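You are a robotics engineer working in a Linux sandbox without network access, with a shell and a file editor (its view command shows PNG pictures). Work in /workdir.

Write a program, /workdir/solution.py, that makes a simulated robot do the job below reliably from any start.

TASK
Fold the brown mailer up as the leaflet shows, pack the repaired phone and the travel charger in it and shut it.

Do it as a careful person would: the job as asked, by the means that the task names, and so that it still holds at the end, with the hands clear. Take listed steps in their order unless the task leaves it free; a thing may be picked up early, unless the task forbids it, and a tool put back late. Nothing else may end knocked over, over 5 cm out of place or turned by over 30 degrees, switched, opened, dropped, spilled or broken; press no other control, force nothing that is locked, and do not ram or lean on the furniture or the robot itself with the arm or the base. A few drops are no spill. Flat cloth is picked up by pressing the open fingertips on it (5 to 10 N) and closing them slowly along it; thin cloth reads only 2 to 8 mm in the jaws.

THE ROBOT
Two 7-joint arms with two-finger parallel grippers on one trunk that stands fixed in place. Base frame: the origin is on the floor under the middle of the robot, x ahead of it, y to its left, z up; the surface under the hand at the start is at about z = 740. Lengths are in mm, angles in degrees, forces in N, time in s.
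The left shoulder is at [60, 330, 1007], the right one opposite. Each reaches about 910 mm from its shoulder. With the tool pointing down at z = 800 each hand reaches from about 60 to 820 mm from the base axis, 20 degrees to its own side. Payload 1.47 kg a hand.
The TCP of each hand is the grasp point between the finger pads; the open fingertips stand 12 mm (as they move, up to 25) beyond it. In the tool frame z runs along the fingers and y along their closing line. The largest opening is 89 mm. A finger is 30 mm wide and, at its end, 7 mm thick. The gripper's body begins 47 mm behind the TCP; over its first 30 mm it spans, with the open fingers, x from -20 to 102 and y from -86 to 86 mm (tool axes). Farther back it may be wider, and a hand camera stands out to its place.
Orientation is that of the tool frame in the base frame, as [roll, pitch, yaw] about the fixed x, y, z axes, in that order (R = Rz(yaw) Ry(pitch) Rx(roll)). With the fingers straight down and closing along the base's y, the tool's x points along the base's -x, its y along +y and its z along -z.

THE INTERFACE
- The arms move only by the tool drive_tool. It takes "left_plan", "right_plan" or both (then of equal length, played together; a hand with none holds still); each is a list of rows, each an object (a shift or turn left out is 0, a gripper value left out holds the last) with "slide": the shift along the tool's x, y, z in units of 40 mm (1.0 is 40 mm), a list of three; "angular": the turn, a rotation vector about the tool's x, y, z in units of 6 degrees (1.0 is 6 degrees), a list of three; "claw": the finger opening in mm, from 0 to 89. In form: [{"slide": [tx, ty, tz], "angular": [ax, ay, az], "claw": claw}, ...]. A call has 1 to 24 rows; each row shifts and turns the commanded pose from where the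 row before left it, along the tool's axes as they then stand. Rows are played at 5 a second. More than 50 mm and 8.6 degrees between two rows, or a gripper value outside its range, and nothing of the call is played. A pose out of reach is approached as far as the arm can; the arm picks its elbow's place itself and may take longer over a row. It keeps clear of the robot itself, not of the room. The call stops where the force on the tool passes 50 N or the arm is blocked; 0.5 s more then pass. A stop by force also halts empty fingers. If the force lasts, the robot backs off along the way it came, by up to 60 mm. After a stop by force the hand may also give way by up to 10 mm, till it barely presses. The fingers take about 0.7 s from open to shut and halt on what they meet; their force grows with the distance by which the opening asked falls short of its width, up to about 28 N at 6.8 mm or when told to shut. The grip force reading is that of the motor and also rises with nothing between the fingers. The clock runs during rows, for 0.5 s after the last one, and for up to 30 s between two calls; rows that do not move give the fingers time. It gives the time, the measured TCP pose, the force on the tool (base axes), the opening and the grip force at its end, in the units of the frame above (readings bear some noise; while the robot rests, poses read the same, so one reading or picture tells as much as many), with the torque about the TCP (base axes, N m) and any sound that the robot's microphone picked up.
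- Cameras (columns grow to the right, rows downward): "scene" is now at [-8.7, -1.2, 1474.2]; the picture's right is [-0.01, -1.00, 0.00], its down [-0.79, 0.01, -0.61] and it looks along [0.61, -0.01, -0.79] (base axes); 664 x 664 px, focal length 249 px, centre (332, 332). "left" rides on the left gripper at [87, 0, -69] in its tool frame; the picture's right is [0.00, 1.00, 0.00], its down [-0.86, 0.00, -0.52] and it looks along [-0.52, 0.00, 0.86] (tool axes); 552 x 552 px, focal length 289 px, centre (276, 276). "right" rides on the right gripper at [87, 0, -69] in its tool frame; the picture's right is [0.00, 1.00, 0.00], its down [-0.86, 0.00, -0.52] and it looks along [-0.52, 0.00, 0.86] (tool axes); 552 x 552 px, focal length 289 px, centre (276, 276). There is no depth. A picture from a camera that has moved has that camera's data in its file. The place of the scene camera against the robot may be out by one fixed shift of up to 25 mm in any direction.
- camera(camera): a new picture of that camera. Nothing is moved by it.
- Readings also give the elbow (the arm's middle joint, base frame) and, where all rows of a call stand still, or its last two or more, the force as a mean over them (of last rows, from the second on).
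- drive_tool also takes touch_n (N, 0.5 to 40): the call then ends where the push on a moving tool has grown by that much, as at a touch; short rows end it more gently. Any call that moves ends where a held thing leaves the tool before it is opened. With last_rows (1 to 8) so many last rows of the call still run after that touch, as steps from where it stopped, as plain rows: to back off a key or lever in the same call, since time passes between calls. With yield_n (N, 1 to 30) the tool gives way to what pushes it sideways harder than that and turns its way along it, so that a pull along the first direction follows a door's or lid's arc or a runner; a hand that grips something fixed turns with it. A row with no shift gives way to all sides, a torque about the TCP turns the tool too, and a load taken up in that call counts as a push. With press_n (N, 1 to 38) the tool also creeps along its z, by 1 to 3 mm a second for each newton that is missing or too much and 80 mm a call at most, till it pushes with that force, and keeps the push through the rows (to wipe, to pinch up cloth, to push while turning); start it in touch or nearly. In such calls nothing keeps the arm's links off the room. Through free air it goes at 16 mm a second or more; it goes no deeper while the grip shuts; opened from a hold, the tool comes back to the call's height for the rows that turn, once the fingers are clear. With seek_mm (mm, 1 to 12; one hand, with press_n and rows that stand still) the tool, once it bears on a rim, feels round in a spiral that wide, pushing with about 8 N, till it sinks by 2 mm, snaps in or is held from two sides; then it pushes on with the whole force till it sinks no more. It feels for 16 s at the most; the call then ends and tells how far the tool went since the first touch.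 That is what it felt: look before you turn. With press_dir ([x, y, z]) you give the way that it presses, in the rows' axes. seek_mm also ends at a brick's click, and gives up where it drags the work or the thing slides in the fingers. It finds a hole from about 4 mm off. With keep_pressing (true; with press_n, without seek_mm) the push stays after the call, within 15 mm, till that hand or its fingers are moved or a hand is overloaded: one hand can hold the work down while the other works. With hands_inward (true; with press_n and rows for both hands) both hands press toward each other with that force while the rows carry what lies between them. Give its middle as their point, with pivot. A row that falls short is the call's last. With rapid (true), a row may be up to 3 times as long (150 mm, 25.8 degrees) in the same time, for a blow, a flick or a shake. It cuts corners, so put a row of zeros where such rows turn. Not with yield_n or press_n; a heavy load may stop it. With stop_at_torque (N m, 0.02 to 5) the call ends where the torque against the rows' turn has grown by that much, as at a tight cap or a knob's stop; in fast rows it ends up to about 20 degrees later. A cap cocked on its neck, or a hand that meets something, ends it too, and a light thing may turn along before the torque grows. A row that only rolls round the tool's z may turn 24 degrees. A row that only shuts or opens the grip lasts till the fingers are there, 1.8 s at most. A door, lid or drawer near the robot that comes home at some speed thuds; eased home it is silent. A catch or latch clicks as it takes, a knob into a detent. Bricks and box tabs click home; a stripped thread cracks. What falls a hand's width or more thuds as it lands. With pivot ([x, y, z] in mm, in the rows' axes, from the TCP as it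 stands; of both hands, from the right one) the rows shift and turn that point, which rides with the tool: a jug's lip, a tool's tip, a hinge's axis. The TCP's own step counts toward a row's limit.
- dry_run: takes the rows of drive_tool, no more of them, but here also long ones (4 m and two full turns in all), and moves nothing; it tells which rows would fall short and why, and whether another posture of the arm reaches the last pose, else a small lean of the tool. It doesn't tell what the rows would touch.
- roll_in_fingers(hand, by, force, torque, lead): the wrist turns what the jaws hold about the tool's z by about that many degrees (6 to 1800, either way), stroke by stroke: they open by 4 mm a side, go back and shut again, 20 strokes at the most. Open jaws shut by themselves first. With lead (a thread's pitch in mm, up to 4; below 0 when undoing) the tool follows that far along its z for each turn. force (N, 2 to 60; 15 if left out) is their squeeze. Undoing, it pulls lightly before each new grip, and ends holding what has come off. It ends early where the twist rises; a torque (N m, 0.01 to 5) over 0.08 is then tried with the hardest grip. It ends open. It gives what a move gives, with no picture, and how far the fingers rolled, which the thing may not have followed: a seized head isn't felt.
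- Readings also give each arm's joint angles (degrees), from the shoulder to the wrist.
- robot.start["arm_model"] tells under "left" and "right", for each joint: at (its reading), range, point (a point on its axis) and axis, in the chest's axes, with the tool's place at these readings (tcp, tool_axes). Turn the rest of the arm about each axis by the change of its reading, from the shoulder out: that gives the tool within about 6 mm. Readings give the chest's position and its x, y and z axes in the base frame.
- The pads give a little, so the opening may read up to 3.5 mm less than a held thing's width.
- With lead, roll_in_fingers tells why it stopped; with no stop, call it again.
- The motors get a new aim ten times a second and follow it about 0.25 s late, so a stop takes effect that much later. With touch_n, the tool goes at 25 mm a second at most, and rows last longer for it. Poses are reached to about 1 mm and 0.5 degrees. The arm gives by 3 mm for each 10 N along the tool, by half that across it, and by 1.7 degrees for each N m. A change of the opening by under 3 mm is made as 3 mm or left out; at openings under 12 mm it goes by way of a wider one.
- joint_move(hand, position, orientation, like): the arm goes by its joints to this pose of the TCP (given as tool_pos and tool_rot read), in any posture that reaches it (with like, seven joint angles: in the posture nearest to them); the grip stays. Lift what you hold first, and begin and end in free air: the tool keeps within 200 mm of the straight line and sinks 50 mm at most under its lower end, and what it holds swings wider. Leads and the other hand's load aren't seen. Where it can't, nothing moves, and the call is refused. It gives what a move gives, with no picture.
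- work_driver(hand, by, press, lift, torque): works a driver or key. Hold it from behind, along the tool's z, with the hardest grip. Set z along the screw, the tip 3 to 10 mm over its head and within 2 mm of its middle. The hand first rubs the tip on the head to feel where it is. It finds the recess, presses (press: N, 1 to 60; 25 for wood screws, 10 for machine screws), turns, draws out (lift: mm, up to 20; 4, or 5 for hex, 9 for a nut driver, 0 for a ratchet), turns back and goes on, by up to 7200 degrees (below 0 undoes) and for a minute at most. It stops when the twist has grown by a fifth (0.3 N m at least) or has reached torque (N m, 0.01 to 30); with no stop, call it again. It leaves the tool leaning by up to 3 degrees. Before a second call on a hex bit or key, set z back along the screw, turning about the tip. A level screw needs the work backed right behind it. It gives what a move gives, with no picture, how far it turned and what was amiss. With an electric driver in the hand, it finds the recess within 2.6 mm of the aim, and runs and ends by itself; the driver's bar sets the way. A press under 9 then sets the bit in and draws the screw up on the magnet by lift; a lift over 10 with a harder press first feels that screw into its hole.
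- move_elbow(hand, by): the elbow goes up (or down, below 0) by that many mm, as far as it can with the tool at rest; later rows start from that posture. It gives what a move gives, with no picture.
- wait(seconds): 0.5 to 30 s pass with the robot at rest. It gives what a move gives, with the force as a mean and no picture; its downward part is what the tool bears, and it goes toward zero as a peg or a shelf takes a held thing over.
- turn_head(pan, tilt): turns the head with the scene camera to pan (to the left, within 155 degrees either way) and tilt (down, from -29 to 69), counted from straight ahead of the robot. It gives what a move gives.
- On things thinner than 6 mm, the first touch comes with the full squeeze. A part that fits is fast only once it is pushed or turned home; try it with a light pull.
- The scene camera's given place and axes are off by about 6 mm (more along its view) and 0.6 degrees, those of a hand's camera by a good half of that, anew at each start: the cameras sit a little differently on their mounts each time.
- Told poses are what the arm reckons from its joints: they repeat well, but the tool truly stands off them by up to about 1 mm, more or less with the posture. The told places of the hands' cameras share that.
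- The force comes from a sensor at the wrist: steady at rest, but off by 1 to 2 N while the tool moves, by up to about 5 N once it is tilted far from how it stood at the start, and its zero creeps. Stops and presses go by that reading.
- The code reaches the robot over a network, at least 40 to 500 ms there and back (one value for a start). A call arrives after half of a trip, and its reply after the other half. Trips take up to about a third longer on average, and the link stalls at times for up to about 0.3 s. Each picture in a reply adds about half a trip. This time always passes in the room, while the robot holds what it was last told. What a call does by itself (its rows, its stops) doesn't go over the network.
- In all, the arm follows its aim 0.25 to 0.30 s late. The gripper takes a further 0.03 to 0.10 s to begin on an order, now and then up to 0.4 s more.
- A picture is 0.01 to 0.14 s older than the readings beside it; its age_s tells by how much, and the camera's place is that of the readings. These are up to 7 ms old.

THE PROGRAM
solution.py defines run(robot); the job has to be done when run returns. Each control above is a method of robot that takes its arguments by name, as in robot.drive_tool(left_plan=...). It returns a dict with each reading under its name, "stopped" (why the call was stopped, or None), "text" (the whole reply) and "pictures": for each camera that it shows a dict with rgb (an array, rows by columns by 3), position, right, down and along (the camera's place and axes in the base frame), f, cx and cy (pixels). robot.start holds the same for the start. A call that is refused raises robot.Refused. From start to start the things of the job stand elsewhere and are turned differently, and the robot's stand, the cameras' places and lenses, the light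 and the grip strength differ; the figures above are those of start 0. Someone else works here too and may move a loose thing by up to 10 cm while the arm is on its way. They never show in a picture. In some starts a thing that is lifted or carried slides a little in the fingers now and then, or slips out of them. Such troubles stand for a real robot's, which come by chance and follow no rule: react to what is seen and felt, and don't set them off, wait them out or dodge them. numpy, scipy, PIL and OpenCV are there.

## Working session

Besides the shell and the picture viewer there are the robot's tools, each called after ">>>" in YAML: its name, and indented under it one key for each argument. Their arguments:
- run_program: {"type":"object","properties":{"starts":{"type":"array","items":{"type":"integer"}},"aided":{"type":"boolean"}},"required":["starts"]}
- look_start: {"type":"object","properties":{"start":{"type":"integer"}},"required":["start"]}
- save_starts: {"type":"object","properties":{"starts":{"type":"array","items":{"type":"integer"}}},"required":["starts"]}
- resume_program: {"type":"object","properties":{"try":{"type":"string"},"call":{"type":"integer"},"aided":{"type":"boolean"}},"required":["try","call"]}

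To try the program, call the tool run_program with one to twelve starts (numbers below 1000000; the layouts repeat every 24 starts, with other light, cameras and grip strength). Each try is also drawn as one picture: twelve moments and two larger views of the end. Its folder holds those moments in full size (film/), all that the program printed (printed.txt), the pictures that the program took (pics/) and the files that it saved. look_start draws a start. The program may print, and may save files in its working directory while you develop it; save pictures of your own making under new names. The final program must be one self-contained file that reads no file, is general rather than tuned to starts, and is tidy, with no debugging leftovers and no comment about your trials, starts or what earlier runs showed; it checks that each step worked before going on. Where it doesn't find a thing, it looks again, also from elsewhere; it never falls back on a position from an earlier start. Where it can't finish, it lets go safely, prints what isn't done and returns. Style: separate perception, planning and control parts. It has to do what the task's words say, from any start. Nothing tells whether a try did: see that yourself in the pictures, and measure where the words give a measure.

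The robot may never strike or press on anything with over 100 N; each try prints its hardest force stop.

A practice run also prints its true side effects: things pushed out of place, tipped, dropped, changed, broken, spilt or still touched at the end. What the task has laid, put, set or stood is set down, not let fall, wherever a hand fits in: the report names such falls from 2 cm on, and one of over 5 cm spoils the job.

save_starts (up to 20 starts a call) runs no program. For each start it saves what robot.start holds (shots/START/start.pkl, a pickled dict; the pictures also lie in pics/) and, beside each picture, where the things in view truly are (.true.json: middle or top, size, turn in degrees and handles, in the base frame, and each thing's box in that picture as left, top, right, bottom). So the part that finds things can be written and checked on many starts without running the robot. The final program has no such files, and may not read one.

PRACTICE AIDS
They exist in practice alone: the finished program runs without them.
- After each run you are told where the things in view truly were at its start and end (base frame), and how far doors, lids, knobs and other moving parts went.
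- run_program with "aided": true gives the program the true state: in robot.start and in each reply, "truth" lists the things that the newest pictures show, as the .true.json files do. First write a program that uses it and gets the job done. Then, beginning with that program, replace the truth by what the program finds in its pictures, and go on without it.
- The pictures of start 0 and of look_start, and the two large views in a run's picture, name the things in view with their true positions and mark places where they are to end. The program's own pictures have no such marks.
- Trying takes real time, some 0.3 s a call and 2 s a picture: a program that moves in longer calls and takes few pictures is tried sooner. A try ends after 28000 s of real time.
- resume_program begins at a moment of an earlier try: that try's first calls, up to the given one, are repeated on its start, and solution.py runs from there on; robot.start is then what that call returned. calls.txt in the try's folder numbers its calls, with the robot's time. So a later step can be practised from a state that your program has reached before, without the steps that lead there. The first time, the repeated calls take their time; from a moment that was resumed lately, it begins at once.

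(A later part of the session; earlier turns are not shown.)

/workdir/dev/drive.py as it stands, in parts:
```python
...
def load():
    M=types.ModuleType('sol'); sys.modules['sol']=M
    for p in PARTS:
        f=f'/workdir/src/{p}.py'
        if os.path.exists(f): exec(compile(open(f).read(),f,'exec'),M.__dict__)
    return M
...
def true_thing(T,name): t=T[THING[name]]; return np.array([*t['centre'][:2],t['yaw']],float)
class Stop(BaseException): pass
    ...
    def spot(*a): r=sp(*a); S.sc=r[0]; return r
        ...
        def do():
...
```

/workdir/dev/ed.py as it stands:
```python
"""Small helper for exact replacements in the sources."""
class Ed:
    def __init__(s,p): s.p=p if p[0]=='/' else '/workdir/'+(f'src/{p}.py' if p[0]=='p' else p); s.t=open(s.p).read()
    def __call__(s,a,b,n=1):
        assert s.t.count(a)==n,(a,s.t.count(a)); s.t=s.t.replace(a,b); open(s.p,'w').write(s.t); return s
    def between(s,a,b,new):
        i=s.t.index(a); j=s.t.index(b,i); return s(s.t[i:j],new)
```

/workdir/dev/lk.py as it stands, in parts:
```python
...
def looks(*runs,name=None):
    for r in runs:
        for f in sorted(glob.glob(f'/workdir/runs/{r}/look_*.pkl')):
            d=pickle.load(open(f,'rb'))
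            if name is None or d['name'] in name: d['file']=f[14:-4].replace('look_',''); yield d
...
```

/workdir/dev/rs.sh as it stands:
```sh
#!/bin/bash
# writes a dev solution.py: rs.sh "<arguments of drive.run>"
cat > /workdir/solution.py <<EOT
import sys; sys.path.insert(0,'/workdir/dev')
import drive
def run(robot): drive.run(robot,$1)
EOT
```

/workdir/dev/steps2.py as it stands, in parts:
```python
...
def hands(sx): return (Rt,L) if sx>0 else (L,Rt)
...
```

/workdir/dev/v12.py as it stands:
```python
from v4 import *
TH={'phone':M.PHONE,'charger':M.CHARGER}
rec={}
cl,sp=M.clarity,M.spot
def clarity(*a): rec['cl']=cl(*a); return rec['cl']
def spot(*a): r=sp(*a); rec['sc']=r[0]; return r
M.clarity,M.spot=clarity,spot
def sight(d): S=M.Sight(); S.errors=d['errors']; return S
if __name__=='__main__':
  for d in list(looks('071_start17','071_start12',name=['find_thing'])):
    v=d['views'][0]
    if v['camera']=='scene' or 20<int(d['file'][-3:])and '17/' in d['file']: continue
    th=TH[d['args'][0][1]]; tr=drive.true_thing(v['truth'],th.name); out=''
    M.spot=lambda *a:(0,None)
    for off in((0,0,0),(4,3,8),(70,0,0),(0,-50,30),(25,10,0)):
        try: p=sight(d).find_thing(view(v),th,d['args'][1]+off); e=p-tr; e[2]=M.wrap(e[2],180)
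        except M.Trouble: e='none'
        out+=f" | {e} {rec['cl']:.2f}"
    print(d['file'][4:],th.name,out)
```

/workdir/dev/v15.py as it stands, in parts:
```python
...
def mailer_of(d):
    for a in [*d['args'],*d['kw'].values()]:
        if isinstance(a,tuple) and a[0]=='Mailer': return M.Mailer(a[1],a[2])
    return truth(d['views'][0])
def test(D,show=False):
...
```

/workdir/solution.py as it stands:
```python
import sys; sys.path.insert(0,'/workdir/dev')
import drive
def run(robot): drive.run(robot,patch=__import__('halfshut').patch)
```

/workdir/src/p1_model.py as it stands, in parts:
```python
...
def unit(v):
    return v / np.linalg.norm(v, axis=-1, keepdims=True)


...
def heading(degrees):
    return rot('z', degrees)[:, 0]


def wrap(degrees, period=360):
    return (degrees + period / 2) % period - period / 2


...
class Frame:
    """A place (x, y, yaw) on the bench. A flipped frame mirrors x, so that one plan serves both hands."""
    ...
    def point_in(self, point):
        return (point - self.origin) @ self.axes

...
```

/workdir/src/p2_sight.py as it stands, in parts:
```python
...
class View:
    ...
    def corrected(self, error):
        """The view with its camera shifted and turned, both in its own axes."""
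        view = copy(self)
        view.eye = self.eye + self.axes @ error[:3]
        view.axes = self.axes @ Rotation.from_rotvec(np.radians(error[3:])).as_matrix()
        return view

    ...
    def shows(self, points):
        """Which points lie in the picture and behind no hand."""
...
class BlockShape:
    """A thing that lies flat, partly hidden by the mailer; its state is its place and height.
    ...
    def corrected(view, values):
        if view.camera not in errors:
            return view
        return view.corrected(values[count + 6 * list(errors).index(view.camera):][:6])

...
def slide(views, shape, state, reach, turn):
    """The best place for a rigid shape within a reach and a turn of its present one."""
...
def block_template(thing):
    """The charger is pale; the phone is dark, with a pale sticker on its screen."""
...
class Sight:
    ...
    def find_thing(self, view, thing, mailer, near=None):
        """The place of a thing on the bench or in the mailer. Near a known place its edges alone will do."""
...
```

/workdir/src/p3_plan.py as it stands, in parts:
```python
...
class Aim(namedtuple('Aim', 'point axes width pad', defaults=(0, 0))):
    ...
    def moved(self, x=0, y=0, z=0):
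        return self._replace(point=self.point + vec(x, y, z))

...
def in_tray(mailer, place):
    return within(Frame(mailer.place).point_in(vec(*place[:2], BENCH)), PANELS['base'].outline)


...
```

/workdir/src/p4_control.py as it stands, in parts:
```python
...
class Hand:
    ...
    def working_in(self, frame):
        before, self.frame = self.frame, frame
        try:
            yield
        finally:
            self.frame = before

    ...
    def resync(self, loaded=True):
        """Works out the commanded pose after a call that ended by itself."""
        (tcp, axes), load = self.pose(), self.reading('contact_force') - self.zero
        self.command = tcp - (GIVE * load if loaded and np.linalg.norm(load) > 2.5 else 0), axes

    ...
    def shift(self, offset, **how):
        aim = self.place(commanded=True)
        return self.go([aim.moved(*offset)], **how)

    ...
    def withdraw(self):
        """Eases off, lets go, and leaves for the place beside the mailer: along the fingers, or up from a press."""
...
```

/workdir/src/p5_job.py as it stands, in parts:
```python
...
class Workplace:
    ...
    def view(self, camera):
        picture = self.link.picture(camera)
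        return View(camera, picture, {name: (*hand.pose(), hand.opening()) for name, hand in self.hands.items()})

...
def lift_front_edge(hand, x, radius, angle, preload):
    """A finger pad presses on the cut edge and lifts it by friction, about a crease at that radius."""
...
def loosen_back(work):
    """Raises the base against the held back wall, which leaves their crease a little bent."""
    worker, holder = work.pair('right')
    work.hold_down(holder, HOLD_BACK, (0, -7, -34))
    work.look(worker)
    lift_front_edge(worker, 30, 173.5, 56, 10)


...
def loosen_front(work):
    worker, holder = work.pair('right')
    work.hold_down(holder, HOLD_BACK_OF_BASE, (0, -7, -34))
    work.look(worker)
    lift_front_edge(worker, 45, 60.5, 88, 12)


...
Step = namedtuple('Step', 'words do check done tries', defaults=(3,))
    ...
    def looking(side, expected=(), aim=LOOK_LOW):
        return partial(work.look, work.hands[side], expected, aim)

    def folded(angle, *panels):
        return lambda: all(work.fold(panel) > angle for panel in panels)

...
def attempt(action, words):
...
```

View /workdir/dev/a.png

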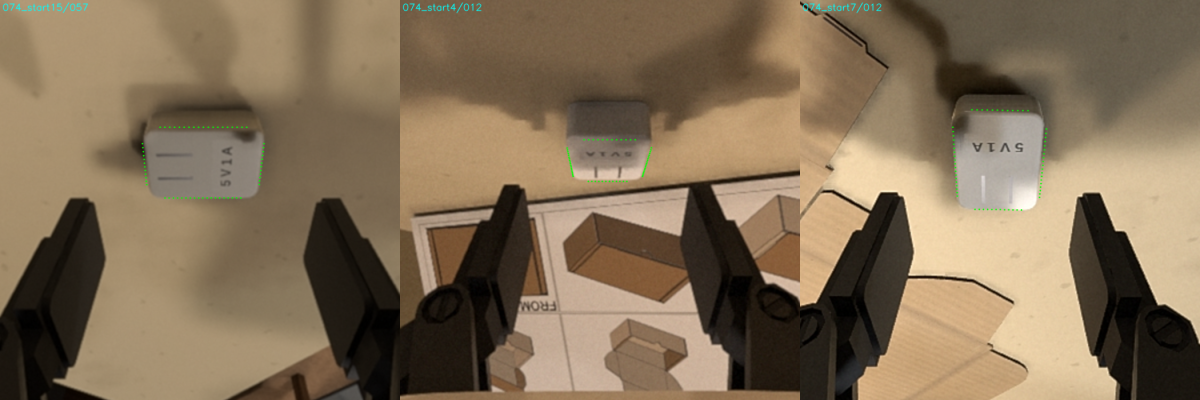

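```bash
cd /workdir/dev; cat > v22.py <<'E'
from v15 import *
rng=np.random.default_rng(0)
base=M.block_template(M.CHARGER); W=base._replace(steps={M.WARMTH:-0.1}); W2=base._replace(steps={M.WARMTH:-0.14})
rows=[]
for d in looks('07[1234]_start*',name=['find_thing']):
    v=d['views'][0]
    if d['args'][0][1]!='charger' or v['camera']=='scene': continue
    tr=drive.true_thing(v['truth'],'charger'); V=sight(d).corrected(view(v)); near=[a for a in d['args'] if isinstance(a,np.ndarray)]
    if not near or not V.shows(np.r_[tr[:2],760][None])[0]: continue
    m=mailer_of(d); r=[]
    for T in(base,W,W2):
        s,p=sp(V,T,20,tr[:2,None]+(-10,10),3,np.arange(0,180,7.5)); f=-1
        for dx,dy in((1,0),(-1,0),(0,1),(0,-1)):
            reg=[(tr[0]+(25 if dx>0 else -130),tr[0]+(-25 if dx<0 else 130)),(tr[1]+(25 if dy>0 else -130),tr[1]+(-25 if dy<0 else 130))]
            f=max(f,sp(V,T,20,reg,3,np.arange(0,180,7.5))[0])
        r+=[s,f]
    rows.append((d['file'],bool(M.in_tray(m,tr)),*r))
A=np.array([r[2:] for r in rows]); tray=np.array([r[1] for r in rows]); np.set_printoptions(precision=2)
for lab,k in(('bench',~tray),('tray',tray)):
    print(lab,k.sum())
    for i,n in enumerate(('both','warm','warm14')): print('  ',n,'true lowest',np.sort(A[k,2*i])[:8],'false highest',np.sort(A[k,2*i+1])[-5:])
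E
time python v22.py
```

```text
bench 109
   both true lowest [0.02 0.43 0.43 0.43 0.44 0.44 0.44 0.45] false highest [0.76 0.76 0.76 0.77 0.77]
   warm true lowest [0.72 0.86 0.87 0.87 0.87 0.87 0.87 0.87] false highest [0.95 0.95 0.97 0.97 0.98]
   warm14 true lowest [0.66 0.78 0.79 0.8  0.8  0.8  0.8  0.8 ] false highest [0.92 0.93 0.93 0.93 0.95]
tray 13
   both true lowest [0.75 0.85 0.86 0.88 0.91 0.97 0.97 0.99] false highest [0.6  0.61 0.63 0.63 0.64]
   warm true lowest [0.76 0.88 0.89 0.9  0.95 0.97 0.97 0.99] false highest [0.95 0.95 0.95 0.96 0.96]
   warm14 true lowest [0.74 0.85 0.86 0.86 0.92 0.94 0.94 0.97] false highest [0.9  0.9  0.91 0.91 0.92]
real	0m26.415s
user	0m25.050s
sys	0m0.692s
```

```bash
cd /workdir/dev; cat > v23.py <<'E'
from v15 import *
rng=np.random.default_rng(0)
base=M.block_template(M.CHARGER); W=base._replace(steps={M.WARMTH:-0.1})
P,N=[],[]
def probe(V,m,near):
    sh=M.BlockShape(M.CHARGER,m); st=M.slide([V],sh,np.r_[near,M.CARD*M.in_tray(m,near)],8,9); st=M.fit([V],sh,st,M.vec(5,5,5,.01))
    return cl([V],sh,st),sp(V,W,20,st[:2,None]+(-3,3),3,[st[2]])[0],st
for d in looks('07[1234]_start*',name=['find_thing']):
    v=d['views'][0]
    if d['args'][0][1]!='charger' or v['camera']=='scene': continue
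    tr=drive.true_thing(v['truth'],'charger'); V=sight(d).corrected(view(v)); near=[a for a in d['args'] if isinstance(a,np.ndarray)]
    if not near or not V.shows(np.r_[tr[:2],760][None])[0]: continue
    m=mailer_of(d); c,w,st=probe(V,m,tr+rng.normal(0,2,3)); P.append((c,w,np.linalg.norm(st[:2]-tr[:2])))
    for k in range(8):
        g=tr+np.r_[M.heading(rng.uniform(0,360))[:2]*rng.uniform(45,100),rng.uniform(-30,30)]
        if V.shows(np.r_[g[:2],760][None])[0]: N.append(probe(V,m,g)[:2])
P,N=np.array(P),np.array(N); np.set_printoptions(precision=2)
print(len(P),len(N),'worst err',P[:,2].max()); print('true',P[np.argsort(P[:,0]+P[:,1])[:7]].tolist().__repr__()[:0]); print(P[np.argsort(P[:,0]+P[:,1])[:7]]); print('false'); print(N[np.argsort(-N.sum(1))[:7]]); print(np.sort(N[:,0])[-5:])
E
time python v23.py
```

```text
122 913 worst err 3.8103497547869107
true 
[[0.73 0.71 0.19]
 [0.76 0.77 3.12]
 [0.76 0.86 0.94]
 [0.74 0.88 0.95]
 [0.74 0.89 0.8 ]
 [0.76 0.87 0.78]
 [0.78 0.85 0.95]]
false
[[0.78 0.69]
 [0.65 0.82]
 [0.68 0.77]
 [0.71 0.71]
 [0.77 0.62]
 [0.77 0.61]
 [0.7  0.58]]
[0.72 0.77 0.77 0.77 0.78]
real	0m27.623s
user	0m27.140s
sys	0m0.405s
```

```bash
cd /workdir/dev; cat > v24.py <<'E'
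from v15 import *
base=M.block_template(M.CHARGER); W=base._replace(steps={M.WARMTH:-0.1})
for f in('074_start15/look_057','074_start4/look_012','074_start4/look_017','074_start7/look_012'):
    d=pickle.load(open(f'/workdir/runs/{f}.pkl','rb')); v=d['views'][0]; V=sight(d).corrected(view(v)); near=d['args'][2]; m=mailer_of(d); tr=drive.true_thing(v['truth'],'charger')
    sh=M.BlockShape(M.CHARGER,m); out=''
    for g in(near,tr,near+(1,1,0),near-(1,1,0)):
        s0=M.slide([V],sh,np.r_[g,0],8,9); st=M.fit([V],sh,s0,M.vec(5,5,5,.01)); e=lambda s:np.r_[M.Frame(tr).point_in(np.r_[s[:2],740])[:2],M.wrap(s[2]-tr[2],180)]
        out+=f' | {e(s0)} {e(st)} {cl([V],sh,st):.2f} w{sp(V,W,20,st[:2,None]+(-3,3),3,[st[2]])[0]:.2f}'
    print(f[4:],V.shows(np.r_[tr[:2],760][None]),out)
E
python v24.py
```

```text
start15/look_057 [ True]  | [ 0.  -0.6  1.9] [-1.3 -0.3  0.6] 0.70 w1.00 | [0.  0.  1.8] [-1.3 -0.3  0.6] 0.70 w1.00 | [-1.4 -0.7  0.1] [-1.3 -0.3  0.3] 0.70 w1.00 | [-1.4 -0.7  0.1] [-1.3 -0.3  0.3] 0.70 w1.00
start4/look_012 [ True]  | [ 0.4 -2.1 -0.1] [ 0.3 -3.8  0.2] 0.70 w0.93 | [-0.1 -4.5  1.8] [ 0.3 -3.7  0.7] 0.70 w0.95 | [-0.1 -3.5  1.7] [ 0.3 -3.7  0.6] 0.70 w0.95 | [-0.1 -3.5  1.7] [ 0.3 -3.7  0.6] 0.70 w0.95
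start4/look_017 [ True]  | [ 0.  -2.7  0. ] [ 0.2 -3.3  0.1] 0.69 w0.95 | [ 0.8 -1.8 -1.8] [ 0.2 -3.2 -0.3] 0.69 w0.96 | [ 0.5 -1.3 -1.8] [ 0.2 -3.1 -0.3] 0.69 w0.95 | [ 0.5 -1.3 -1.8] [ 0.2 -3.1 -0.3] 0.69 w0.95
start7/look_012 [ True]  | [ 0.5 -6.1  0.9] [ 0.4 -6.6 -0.5] 0.59 w0.97 | [ 0.   0.  -1.8] [ 0.4  0.5 -1.2] 0.72 w0.99 | [ 0.1  1.  -0.9] [ 0.5  0.5 -1.1] 0.72 w0.99 | [ 0.1  1.  -0.9] [ 0.5  0.5 -1.1] 0.72 w0.99
```

```bash
cd /workdir/dev; python - <<'E'
from ed import Ed
e=Ed('p2_sight')
e.between('    def find_thing(self','        for guess, needed in guesses','''    def find_thing(self, view, thing, mailer, near=None):
        """The place of a thing on the bench or in the mailer. Near a known place less evidence will do."""
        views, shape, template = [self.corrected(view)], BlockShape(thing, mailer), block_template(thing)
        region = WORK_AREA if near is None else near[:2, None] + (-130, 130)
        height = thing.size[2] * (0.5 if shape.dark else 1)
        score, place = spot(views[0], template, height, region, 3, np.arange(0, 360, 7.5))
        guesses = [(place, 0.45)] * (score > (0.7 if shape.dark else 0.82))
        if near is not None:
            in_shadow = template._replace(steps={WARMTH: -0.1})
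            tint, _ = spot(views[0], in_shadow, height, near[:2, None] + (-6, 6), 3, near[2:])
            guesses.append((near, 0.55 if shape.dark or tint > 0.88 else 0.71))
''')
e=Ed('p4_control')
e("""        hand.resync()
        hand.shift((0, 0, 110))""","""        hand.resync()
        with hand.working_in(WORLD):
            aim = hand.place(commanded=True)
            hand.go([aim.moved(z=30), aim.moved(*50 * unit(hand.arm.shoulder[:2] - aim.point[:2]), 115)])""")
e=Ed('p5_job')
e("""    def free_hands(self):
        for hand in sorted(self.hands.values(), key=lambda hand: hand.hold is not None):
            hand.withdraw()
""","""    def holder_last(self):
        return sorted(self.hands.values(), key=lambda hand: hand.hold is not None)

    def free_hands(self):
        for hand in self.holder_last():
            hand.withdraw()
""")
e("""def carry_out(work, step):""","""def let_go(work):
    for hand in work.holder_last():
        attempt(hand.withdraw, 'let go')


def carry_out(work, step):""")
e("attempt(work.free_hands, 'let go')","let_go(work)",2)
E
python smoke.py; python - <<'E'
from v15 import *
D=[d for d in looks('074_start*',name=['find_thing']) if d['result'] is None]
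test(D,True)
E
awk '/=== loosen the front/{n=1} /=== raise the front/{n=0} n' ../runs/074_start0/log.txt | grep -E "lift_front|SEEN|===" | grep -v joint | cut -c1-170; for r in 1 6 7; do awk '/=== loosen the front/{n=1} /=== raise the front/{n=0} n' ../runs/074_start$r/log.txt | grep -E "lift_front" | grep -v joint | tail -7| cut -c1-170; echo; done
```

```text
undefined: []
12 35 0 12   trouble in loosen the back wall : the finger did not find the edge of the card
start15/057 find r ch [-1.3 -0.3  0.6] sc1.00 cl0.70
start4/012 find r ch [ 0.3 -3.8  0.2] sc0.95 cl0.70
start4/017 find r ch [ 0.2 -3.3  0.1] sc0.96 cl0.69
start4/022 find r ch [ 0.2 -3.7 -0.1] sc0.95 cl0.71
start7/012 find r ch [ 0.4 -6.6 -0.5] sc0.99 cl0.59
=== loosen the front wall (resume at 275)
   SEEN 33 follow_mailer r [450.2   1.1 -88.5]  ERR [-0.1 -0.8  0.5]  scnan cl0.76 (0.3s)
293 t539 lift_front_edge:261 drive r[256.5  -9.5 180.7] w50 F[-0.3 -0.8 -0.2] [lF[ 2  6 34]] box=(0,1,-0) 
298 t551 lift_front_edge:262 drive r[ 45.1 -99.3  12.2] w50 F[0.  0.1 0.2] [lF[ 2  5 34]]  
299 t552 lift_front_edge:262 drive r[ 46.  -99.5   2.9] w50 F[ 0.1 -0.   0.3] [lF[ 1  5 34]] F=0 touch
300 t554 lift_front_edge:263 drive r[ 45.5 -91.4   3. ] w50 F[ 0.6 -3.   3.3] [lF[ 2  5 34]]  
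301 t555 lift_front_edge:264 drive r[ 45.2 -90.6   2.7] w51 F[-0.  -8.7  4.4] [lF[ 2  5 34]]  
302 t556 lift_front_edge:264 drive r[ 45.2 -90.3   2.5] w52 F[  0.6 -10.3   5.2] [lF[ 2  6 34]]  
303 t556 lift_front_edge:264 drive r[ 45.2 -90.2   2.6] w52 F[  0.  -11.5   4. ] [lF[ 2  5 34]]  
304 t560 lift_front_edge:270 drive r[ 46.  -31.4  58.3] w50 F[-0.5 -0.3 -0.4] [lF[ 1  5 34]] box=(1,2,1) 
305 t561 lift_front_edge:271 wait [lF[ 1  5 34]]  
306 t563 lift_front_edge:273 drive r[ 46.4 -73.2 132.1] w50 F[-0.1 -0.2 -0.4] [lF[ 1  6 33]]  
   SEEN 34 follow_mailer r [450.9   0.9 -87.9] F=-1 ERR [-0.9 -1.1  0.1]  scnan cl0.77 (2.3s)
=== loosen the front wall (resume at 315)
   SEEN 35 follow_mailer r [451.    0.3 -88. ]  ERR [-0.3 -1.   0. ]  scnan cl0.78 (0.3s)
320 t590 lift_front_edge:261 drive r[257.1  -9.3 179.6] w50 F[ 0.1 -0.  -0.3] [lF[ 1  5 34]] box=(0,1,-0) 
325 t602 lift_front_edge:262 drive r[ 44.4 -97.1  14.3] w50 F[ 0.4 -0.3  0. ] [lF[ 1  5 34]]  
326 t604 lift_front_edge:262 drive r[ 45.  -98.4   2.8] w50 F[0.2 0.3 0.8] [lF[ 1  5 34]]  touch
327 t605 lift_front_edge:263 drive r[ 44.5 -91.6   2.6] w50 F[-0.5 -3.9  0.9] [lF[ 1  5 33]]  
328 t606 lift_front_edge:264 drive r[ 44.2 -90.7   2.5] w52 F[  1.6 -10.    7.7] [lF[ 1  5 33]]  
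329 t607 lift_front_edge:264 drive r[ 44.2 -90.8   2.4] w52 F[ 0.9 -9.7  3.9] [lF[ 1  5 33]]  
330 t608 lift_front_edge:264 drive r[ 44.6 -90.3   2.6] w52 F[ -1.5 -11.2   1.6] [lF[ 1  5 33]]  
331 t612 lift_front_edge:270 drive r[ 44.6 -32.7  57.4] w50 F[ 0.1  0.2 -0.1] [lF[ 1  5 33]] B=79 
332 t614 lift_front_edge:271 wait [lF[ 1  5 33]]  
333 t615 lift_front_edge:273 drive r[ 45.2 -74.  132.1] w50 F[0.  0.2 0.2] [lF[ 1  5 32]]  
   SEEN 36 follow_mailer r [451.5   0.1 -87.4] F=-1 ERR [-0.1 -0.5  0.6]  scnan cl0.77 (1.8s)
=== loosen the front wall (resume at 342)
   SEEN 37 follow_mailer r [451.5   0.4 -87.4]  ERR [-0.4 -0.5  0.6]  scnan cl0.77 (0.3s)
347 t643 lift_front_edge:261 drive r[257.5 -10.4 179.9] w50 F[-0.4  0.   0.5] [lF[ 1  5 34]] box=(0,0,-1) 
352 t655 lift_front_edge:262 drive r[ 46.4 -98.7  12.5] w50 F[ 0.5 -0.   0.2] [lF[ 1  5 34]]  
353 t656 lift_front_edge:262 drive r[ 45.5 -98.8   2.9] w50 F[-0.  -0.3  1. ] [lF[ 1  5 34]]  touch
354 t658 lift_front_edge:263 drive r[ 44.8 -91.6   2.7] w50 F[ 0.8 -3.6  4.3] [lF[ 1  5 34]]  
355 t659 lift_front_edge:264 drive r[ 45.  -91.1   2.7] w52 F[-1.8 -8.9  3.7] [lF[ 1  5 34]]  
356 t660 lift_front_edge:264 drive r[ 45.  -90.8   2.6] w52 F[ -0.2 -11.    3.8] [lF[ 1  5 34]]  
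357 t663 lift_front_edge:270 drive r[ 44.8 -32.8  61.3] w51 F[ 1.6 -3.3  8.6] [lF[ 1  6 33]] F=90 box=(0,0,0) 
358 t665 lift_front_edge:271 wait [lF[ 1  5 34]] F=88 
359 t666 lift_front_edge:273 drive r[ 44.4 -73.7 132.2] w50 F[-0.3  0.2  0.2] [lF[ 1  6 33]] F=46 
   SEEN 38 follow_mailer r [452.3   0.1 -87.2] F=45 ERR [-0.1  0.3 -0.2]  scnan cl0.78 (1.8s)
348 t668 lift_front_edge:262 drive r[ 44.6 -98.4   3.2] w50 F[-0.1  0.   0.7] [lF[ 2  5 35]]  touch
349 t670 lift_front_edge:263 drive r[ 44.3 -91.2   2.8] w50 F[-0.  -3.1  4.3] [lF[ 2  6 35]]  
350 t671 lift_front_edge:264 drive r[ 44.5 -90.5   2.6] w52 F[-1.6 -8.8  4. ] [lF[ 1  6 34]]  
351 t672 lift_front_edge:264 drive r[ 44.4 -90.1   2.5] w52 F[ -0.2 -10.9   4. ] [lF[ 2  6 35]]  
352 t675 lift_front_edge:270 drive r[ 44.8 -31.3  62.7] w51 F[ 3.3 -2.9 11. ] [lF[ 2  6 34]] F=90 B=79 box=(-2,2,1) 
353 t677 lift_front_edge:271 wait [lF[ 2  6 35]] F=88 
354 t679 lift_front_edge:273 drive r[ 44.3 -73.  132.8] w50 F[-0.2  0.   0.1] [lF[ 2  6 34]] F=46 

331 t656 lift_front_edge:264 drive r[ 44.7 -92.2   2.8] w51 F[-1.2 -8.9  2.2] [lF[ 0  6 32]] F=1 
332 t657 lift_front_edge:264 drive r[ 45.  -91.6   2.8] w52 F[  1.6 -11.7   6. ] [lF[ 0  7 32]] F=0 
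333 t658 lift_front_edge:264 drive r[ 45.5 -91.5   2.9] w52 F[-0.9 -9.7  1.4] [lF[ 0  7 32]] F=1 box=(1,-1,0) 
334 t659 lift_front_edge:264 drive r[ 45.5 -91.1   2.8] w52 F[  0.8 -12.8   4.4] [lF[ 0  7 32]] F=0 box=(1,0,0) 
335 t662 lift_front_edge:270 drive r[ 45.9 -34.   57.7] w50 F[ 0.5 -3.5  2.6] [lF[ 1  6 32]] F=88 
336 t664 lift_front_edge:271 wait [lF[ 1  6 32]]  
337 t666 lift_front_edge:273 drive r[ 46.1 -73.3 132. ] w50 F[ 0.3 -0.   0.5] [lF[ 1  6 32]] F=47 

357 t617 lift_front_edge:263 drive r[ 44.5 -92.9   2.8] w51 F[-0.7 -6.6  4.7] [lF[ 1  7 34]]  
358 t618 lift_front_edge:264 drive r[ 44.4 -92.6   2.7] w52 F[ 1.  -9.6  4.8] [lF[ 1  6 34]]  
359 t619 lift_front_edge:264 drive r[ 45.2 -92.    2.8] w52 F[ -0.9 -10.    0.7] [lF[ 1  6 33]] box=(1,-1,0) 
360 t620 lift_front_edge:264 drive r[ 45.2 -91.8   2.6] w52 F[  0.6 -11.4   3.4] [lF[ 1  7 33]]  
361 t623 lift_front_edge:270 drive r[ 45.  -34.5  57.2] w51 F[ 0.1 -2.2  0.4] [lF[ 2  6 34]] F=88 box=(2,-0,0) 
362 t624 lift_front_edge:271 wait [lF[ 1  7 33]]  
363 t626 lift_front_edge:273 drive r[ 44.8 -74.4 133.2] w50 F[-0.  -0.2 -0.2] [lF[ 1  6 33]] F=46 
Traceback (most recent call last):
  File "/workdir/dev/smoke.py", line 43, in <module>
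    try: f()
         ~^^
  File "/workdir/src/p5_job.py", line 296, in level_base
    work.look(worker, {'back': 18})
    ~~~~~~~~~^^^^^^^^^^^^^^^^^^^^^^
  File "/workdir/src/p5_job.py", line 60, in look
    if all(abs(mailer.folds[name] - angle) < 7 for name, angle in expected.items()):
       ~~~^^^^^^^^^^^^^^^^^^^^^^^^^^^^^^^^^^^^^^^^^^^^^^^^^^^^^^^^^^^^^^^^^^^^^^^^^
  File "/workdir/src/p5_job.py", line 60, in <genexpr>
    if all(abs(mailer.folds[name] - angle) < 7 for name, angle in expected.items()):
               ~~~~~~~~~~~~^^^^^^
KeyError: 'back'
```

```bash
cd /workdir/dev; python - <<'E'
from ed import Ed
e=Ed('p5_job')
e("def loosen_back(work):","def loosen_back(work, preloads):")
e("lift_front_edge(worker, 30, 173.5, 56, 10)","lift_front_edge(worker, 30, 173.5, 56, next(preloads))")
e("def loosen_front(work):","def loosen_front(work, preloads):")
e("lift_front_edge(worker, 45, 60.5, 88, 12)","lift_front_edge(worker, 45, 60.5, 88, next(preloads))")
e("""    pans = cycle((0, 15, -15))
    yield Step('find the mailer', partial(find_blank, work, pans), None, lambda: work.mailer)""",
"""    yield Step('find the mailer', partial(find_blank, work, cycle((0, 15, -15))), None, lambda: work.mailer)""")
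e("""    yield Step('loosen the back wall', partial(loosen_back, work), partial(level_base, work), folded(10, 'back'), 5)""",
"""    yield Step('loosen the back wall', partial(loosen_back, work, cycle((10, 12, 14))), partial(level_base, work),
               folded(10, 'back'), 8)""")
e("""    yield Step('loosen the front wall', partial(loosen_front, work), looking('right', {'front': 46}),
               folded(36, 'front'), 5)""",
"""    yield Step('loosen the front wall', partial(loosen_front, work, cycle((12, 14, 16))),
               looking('right', {'front': 46}), folded(36, 'front'), 8)""")
e=Ed('dev/smoke.py')
e("        if n=='bench_edge'","        if n=='follow_mailer': return lambda v,m,ex:m._replace(folds={**m.folds,**ex})\n        if n=='bench_edge'")
e=Ed('dev/drive.py')
e("if work.mailer and ('bring' not in step.words or step.done()): print(","if work.mailer and 'bring' not in step.words and 'pack' not in step.words and not step.done(): print(")
E
python smoke.py; ./rs.sh ""
```

```text
undefined: []
12 35 0 12   trouble in loosen the back wall : the finger did not find the edge of the card
53 54   trouble in loosen the front wall : the finger did not find the edge of the card
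42 19 43 38 17 69 61 38 43 35 34 40 = 645
```

>>> run_program:
  starts: [4,10,16,18,19,20,22,23,2,9]
  aided: true

```text
start 4: the program ran to its end; ended at 1189 s after 617 calls; force stops 0; side effects: none; picture: runs/075_start4/film.png
truly, at the start (base frame, mm): brown mailer middle [612.0, 110.0, 741.0], turned 50.0 degrees; repaired phone middle [668.0, -153.0, 748.0], turned 25.0 degrees; brown mailer inside top [609.0, 113.0, 743.0], turned 50.0 degrees; travel charger middle [818.0, -129.0, 750.0], turned -115.0 degrees; brown mailer lid middle [481.0, 222.0, 741.0], turned to -0.0 degrees (shut 90.0, open 0.0); brown mailer back wall middle [546.0, 167.0, 741.0], turned to -0.0 degrees (shut 90.0, open 0.0); brown mailer tuck flap middle [419.0, 275.0, 741.0], turned to -0.0 degrees (shut 90.0, open 0.0); brown mailer right lid wing middle [552.0, 306.0, 741.0], turned to 0.0 degrees (shut 90.0, open 0.0); brown mailer left lid wing middle [410.0, 139.0, 741.0], turned to 0.0 degrees (shut 90.0, open 0.0); brown mailer right back ear middle [625.0, 257.0, 741.0], turned to 0.0 degrees (shut 90.0, open 0.0); brown mailer left back ear middle [469.0, 75.0, 741.0], turned to 0.0 degrees (shut 90.0, open 0.0); brown mailer left inner wall middle [485.0, -39.0, 741.0], turned to 0.0 degrees (shut 90.0, open 0.0); brown mailer left wall top middle [507.0, -14.0, 741.0], turned to 0.0 degrees (shut 90.0, open 0.0); brown mailer left outer wall middle [529.0, 12.0, 741.0], turned to -0.0 degrees (shut 90.0, open 0.0); brown mailer right outer wall middle [696.0, 209.0, 741.0], turned to -0.0 degrees (shut 90.0, open 0.0); brown mailer left front ear middle [600.0, -36.0, 741.0], turned to -0.0 degrees (shut 90.0, open 0.0)
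truly, at the end (base frame, mm): brown mailer middle [459.0, -1.0, 741.0], turned -92.0 degrees; repaired phone middle [654.0, -211.0, 748.0], turned 90.0 degrees; brown mailer inside top [463.0, -1.0, 743.0], turned -92.0 degrees; travel charger middle [673.0, -318.0, 750.0], turned -121.0 degrees; brown mailer left inner wall middle [467.0, 195.0, 744.0], turned to 1.0 degrees (shut 90.0, open 0.0); brown mailer left lid wing middle [520.0, 106.0, 858.0], turned to -0.2 degrees (shut 90.0, open 0.0); brown mailer right lid wing middle [514.0, -112.0, 858.0], turned to -9.5 degrees (shut 90.0, open 0.0); brown mailer left wall top middle [465.0, 162.0, 742.0], turned to 1.2 degrees (shut 90.0, open 0.0); brown mailer left outer wall middle [464.0, 128.0, 742.0], turned to 0.7 degrees (shut 90.0, open 0.0); brown mailer right wall top middle [454.0, -96.0, 803.0], turned to 77.5 degrees (shut 90.0, open 0.0); brown mailer left back ear middle [496.0, 95.0, 772.0], turned to 84.9 degrees (shut 90.0, open 0.0); brown mailer left front ear middle [428.0, 97.0, 773.0], turned to 87.0 degrees (shut 90.0, open 0.0); brown mailer right outer wall middle [454.0, -99.0, 772.0], turned to 89.6 degrees (shut 90.0, open 0.0); brown mailer right front ear middle [419.0, -94.0, 773.0], turned to 89.5 degrees (shut 90.0, open 0.0); brown mailer right inner wall middle [455.0, -92.0, 774.0], turned to 101.7 degrees (shut 90.0, open 0.0); brown mailer right back ear middle [488.0, -97.0, 772.0], turned to 89.5 degrees (shut 90.0, open 0.0)
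truly, parts that move: brown mailer lid turns from 90 (shut) to 0 (open) degrees: -0 at the start, -0.4 to 20.9 on the way, 7.4 at the end; brown mailer back wall turns from 90 (shut) to 0 (open) degrees: -0 at the start, -0 to 103.1 on the way, 86.3 at the end; brown mailer tuck flap turns from 90 (shut) to 0 (open) degrees: -0 at the start, -1.4 to 1.3 on the way, -1.4 at the end; brown mailer right lid wing turns from 90 (shut) to 0 (open) degrees: 0 at the start, -20.8 to 0.5 on the way, -9.5 at the end; brown mailer left lid wing turns from 90 (shut) to 0 (open) degrees: 0 at the start, -1.1 to 10.4 on the way, -0.2 at the end; brown mailer right back ear turns from 90 (shut) to 0 (open) degrees: 0 at the start, -1.1 to 140.5 on the way, 89.5 at the end; brown mailer left back ear turns from 90 (shut) to 0 (open) degrees: 0 at the start, -4 to 143.1 on the way, 84.9 at the end; brown mailer left inner wall turns from 90 (shut) to 0 (open) degrees: 0 at the start, 0 to 1 on the way, 1 at the end
458 roll the right wall in: B=84 F=84 RBE=84 RFE=86 LBE=85 LFE=87
Trouble while trying to look: the mailer is not to be seen as it was expected.
522 roll the right wall in: 
Trouble while trying to look: the mailer is not to be seen as it was expected.
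569 roll the right wall in: B=92
Not done: roll the right wall in; roll the left wall in; fold the left wing in; fold the right wing in; fold the tuck flap; pack the phone and the charger; shut the lid.
617 calls, 1781 s

start 10: the program ran to its end; ended at 1752 s after 746 calls; force stops 0; side effects: none; picture: runs/075_start10/film.png
truly, at the start (base frame, mm): brown mailer middle [638.0, 250.0, 741.0], turned 89.0 degrees; repaired phone middle [514.0, -142.0, 748.0], turned -24.0 degrees; brown mailer inside top [634.0, 250.0, 743.0], turned 89.0 degrees; travel charger middle [747.0, -53.0, 750.0], turned -27.0 degrees; brown mailer tuck flap middle [384.0, 256.0, 741.0], turned to -0.0 degrees (shut 90.0, open 0.0); brown mailer lid middle [466.0, 254.0, 741.0], turned to -0.0 degrees (shut 90.0, open 0.0); brown mailer right lid wing middle [467.0, 364.0, 741.0], turned to 0.0 degrees (shut 90.0, open 0.0); brown mailer left lid wing middle [463.0, 145.0, 741.0], turned to 0.0 degrees (shut 90.0, open 0.0); brown mailer back wall middle [551.0, 252.0, 741.0], turned to -0.0 degrees (shut 90.0, open 0.0); brown mailer right back ear middle [555.0, 372.0, 741.0], turned to 0.0 degrees (shut 90.0, open 0.0); brown mailer left back ear middle [550.0, 132.0, 741.0], turned to 0.0 degrees (shut 90.0, open 0.0); brown mailer right outer wall middle [641.0, 379.0, 741.0], turned to -0.0 degrees (shut 90.0, open 0.0); brown mailer left outer wall middle [635.0, 121.0, 741.0], turned to -0.0 degrees (shut 90.0, open 0.0); brown mailer right wall top middle [641.0, 413.0, 741.0], turned to 0.0 degrees (shut 90.0, open 0.0); brown mailer left wall top middle [634.0, 88.0, 741.0], turned to 0.0 degrees (shut 90.0, open 0.0)
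truly, at the end (base frame, mm): brown mailer right wall top middle [435.0, -100.0, 802.0], turned to 94.2 degrees (shut 90.0, open 0.0); brown mailer right outer wall middle [436.0, -104.0, 772.0], turned to 89.6 degrees (shut 90.0, open 0.0); brown mailer right inner wall middle [435.0, -97.0, 772.0], turned to 86.0 degrees (shut 90.0, open 0.0); brown mailer right lid wing middle [436.0, -93.0, 778.0], turned to 88.0 degrees (shut 90.0, open 0.0); brown mailer left wall top middle [427.0, 90.0, 803.0], turned to 80.4 degrees (shut 90.0, open 0.0); brown mailer left outer wall middle [426.0, 93.0, 772.0], turned to 89.6 degrees (shut 90.0, open 0.0); brown mailer left inner wall middle [427.0, 86.0, 774.0], turned to 98.8 degrees (shut 90.0, open 0.0); brown mailer lid middle [431.0, -5.0, 800.0], turned to 91.1 degrees (shut 90.0, open 0.0); brown mailer front wall middle [374.0, -8.0, 772.0], turned to 89.2 degrees (shut 90.0, open 0.0); key sheet middle [533.0, 650.0, 756.0], turned -93.0 degrees; shield can middle [601.0, 662.0, 754.0], turned -86.0 degrees; parts board middle [635.0, 690.0, 746.0], turned -90.0 degrees
truly, parts that move: brown mailer tuck flap turns from 90 (shut) to 0 (open) degrees: -0 at the start, -0 to 143.1 on the way, 88.5 at the end; brown mailer lid turns from 90 (shut) to 0 (open) degrees: -0 at the start, -74.3 to 91.2 on the way, 91.1 at the end; brown mailer right lid wing turns from 90 (shut) to 0 (open) degrees: 0 at the start, 0 to 146 on the way, 88 at the end; brown mailer left lid wing turns from 90 (shut) to 0 (open) degrees: 0 at the start, -0.2 to 149.2 on the way, 89 at the end; brown mailer back wall turns from 90 (shut) to 0 (open) degrees: -0 at the start, -0 to 102.9 on the way, 91.2 at the end; brown mailer right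 back ear turns from 90 (shut) to 0 (open) degrees: 0 at the start, -1 to 141.4 on the way, 89.5 at the end; brown mailer left back ear turns from 90 (shut) to 0 (open) degrees: 0 at the start, -4.8 to 145.2 on the way, 89.5 at the end; brown mailer right outer wall turns from 90 (shut) to 0 (open) degrees: -0 at the start, -0 to 90.4 on the way, 89.6 at the end
The mailer is packed and shut.
746 calls, 2462 s

start 16: the program ran to its end; ended at 1493 s after 728 calls; force stops 0; side effects: none; picture: runs/075_start16/film.png
truly, at the start (base frame, mm): brown mailer middle [627.0, 138.0, 741.0], turned 15.0 degrees; repaired phone middle [494.0, -167.0, 748.0], turned 52.0 degrees; brown mailer inside top [626.0, 142.0, 743.0], turned 15.0 degrees; travel charger middle [646.0, -129.0, 750.0], turned -176.0 degrees; brown mailer left front ear middle [533.0, 24.0, 741.0], turned to -0.0 degrees (shut 90.0, open 0.0); brown mailer left back ear middle [489.0, 190.0, 741.0], turned to 0.0 degrees (shut 90.0, open 0.0); brown mailer left lid wing middle [477.0, 277.0, 741.0], turned to 0.0 degrees (shut 90.0, open 0.0); brown mailer left inner wall middle [438.0, 87.0, 741.0], turned to 0.0 degrees (shut 90.0, open 0.0); brown mailer left wall top middle [470.0, 96.0, 741.0], turned to 0.0 degrees (shut 90.0, open 0.0); brown mailer left outer wall middle [502.0, 105.0, 741.0], turned to -0.0 degrees (shut 90.0, open 0.0); brown mailer front wall middle [649.0, 54.0, 741.0], turned to 0.0 degrees (shut 90.0, open 0.0); brown mailer back wall middle [605.0, 222.0, 741.0], turned to -0.0 degrees (shut 90.0, open 0.0); brown mailer lid middle [583.0, 304.0, 741.0], turned to -0.0 degrees (shut 90.0, open 0.0); brown mailer tuck flap middle [562.0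, 383.0, 741.0], turned to -0.0 degrees (shut 90.0, open 0.0); leaflet middle [925.0, -264.0, 873.0], turned -77.0 degrees; brown mailer right front ear middle [765.0, 86.0, 741.0], turned to -0.0 degrees (shut 90.0, open 0.0)
truly, at the end (base frame, mm): brown mailer right wall top middle [444.0, -107.0, 803.0], turned to 81.8 degrees (shut 90.0, open 0.0); brown mailer right outer wall middle [444.0, -110.0, 772.0], turned to 89.6 degrees (shut 90.0, open 0.0); brown mailer right inner wall middle [444.0, -103.0, 773.0], turned to 97.5 degrees (shut 90.0, open 0.0); brown mailer left wall top middle [446.0, 84.0, 803.0], turned to 80.7 degrees (shut 90.0, open 0.0); brown mailer left outer wall middle [446.0, 87.0, 772.0], turned to 89.6 degrees (shut 90.0, open 0.0); brown mailer left inner wall middle [446.0, 80.0, 774.0], turned to 98.6 degrees (shut 90.0, open 0.0); brown mailer lid middle [445.0, -12.0, 800.0], turned to 91.1 degrees (shut 90.0, open 0.0); brown mailer front wall middle [388.0, -11.0, 772.0], turned to 89.2 degrees (shut 90.0, open 0.0); key sheet middle [583.0, 550.0, 756.0], turned -93.0 degrees; display module middle [583.0, 642.0, 755.0], turned -87.0 degrees; parts board middle [685.0, 590.0, 746.0], turned -90.0 degrees; white battery middle [781.0, 564.0, 756.0], turned -87.0 degrees
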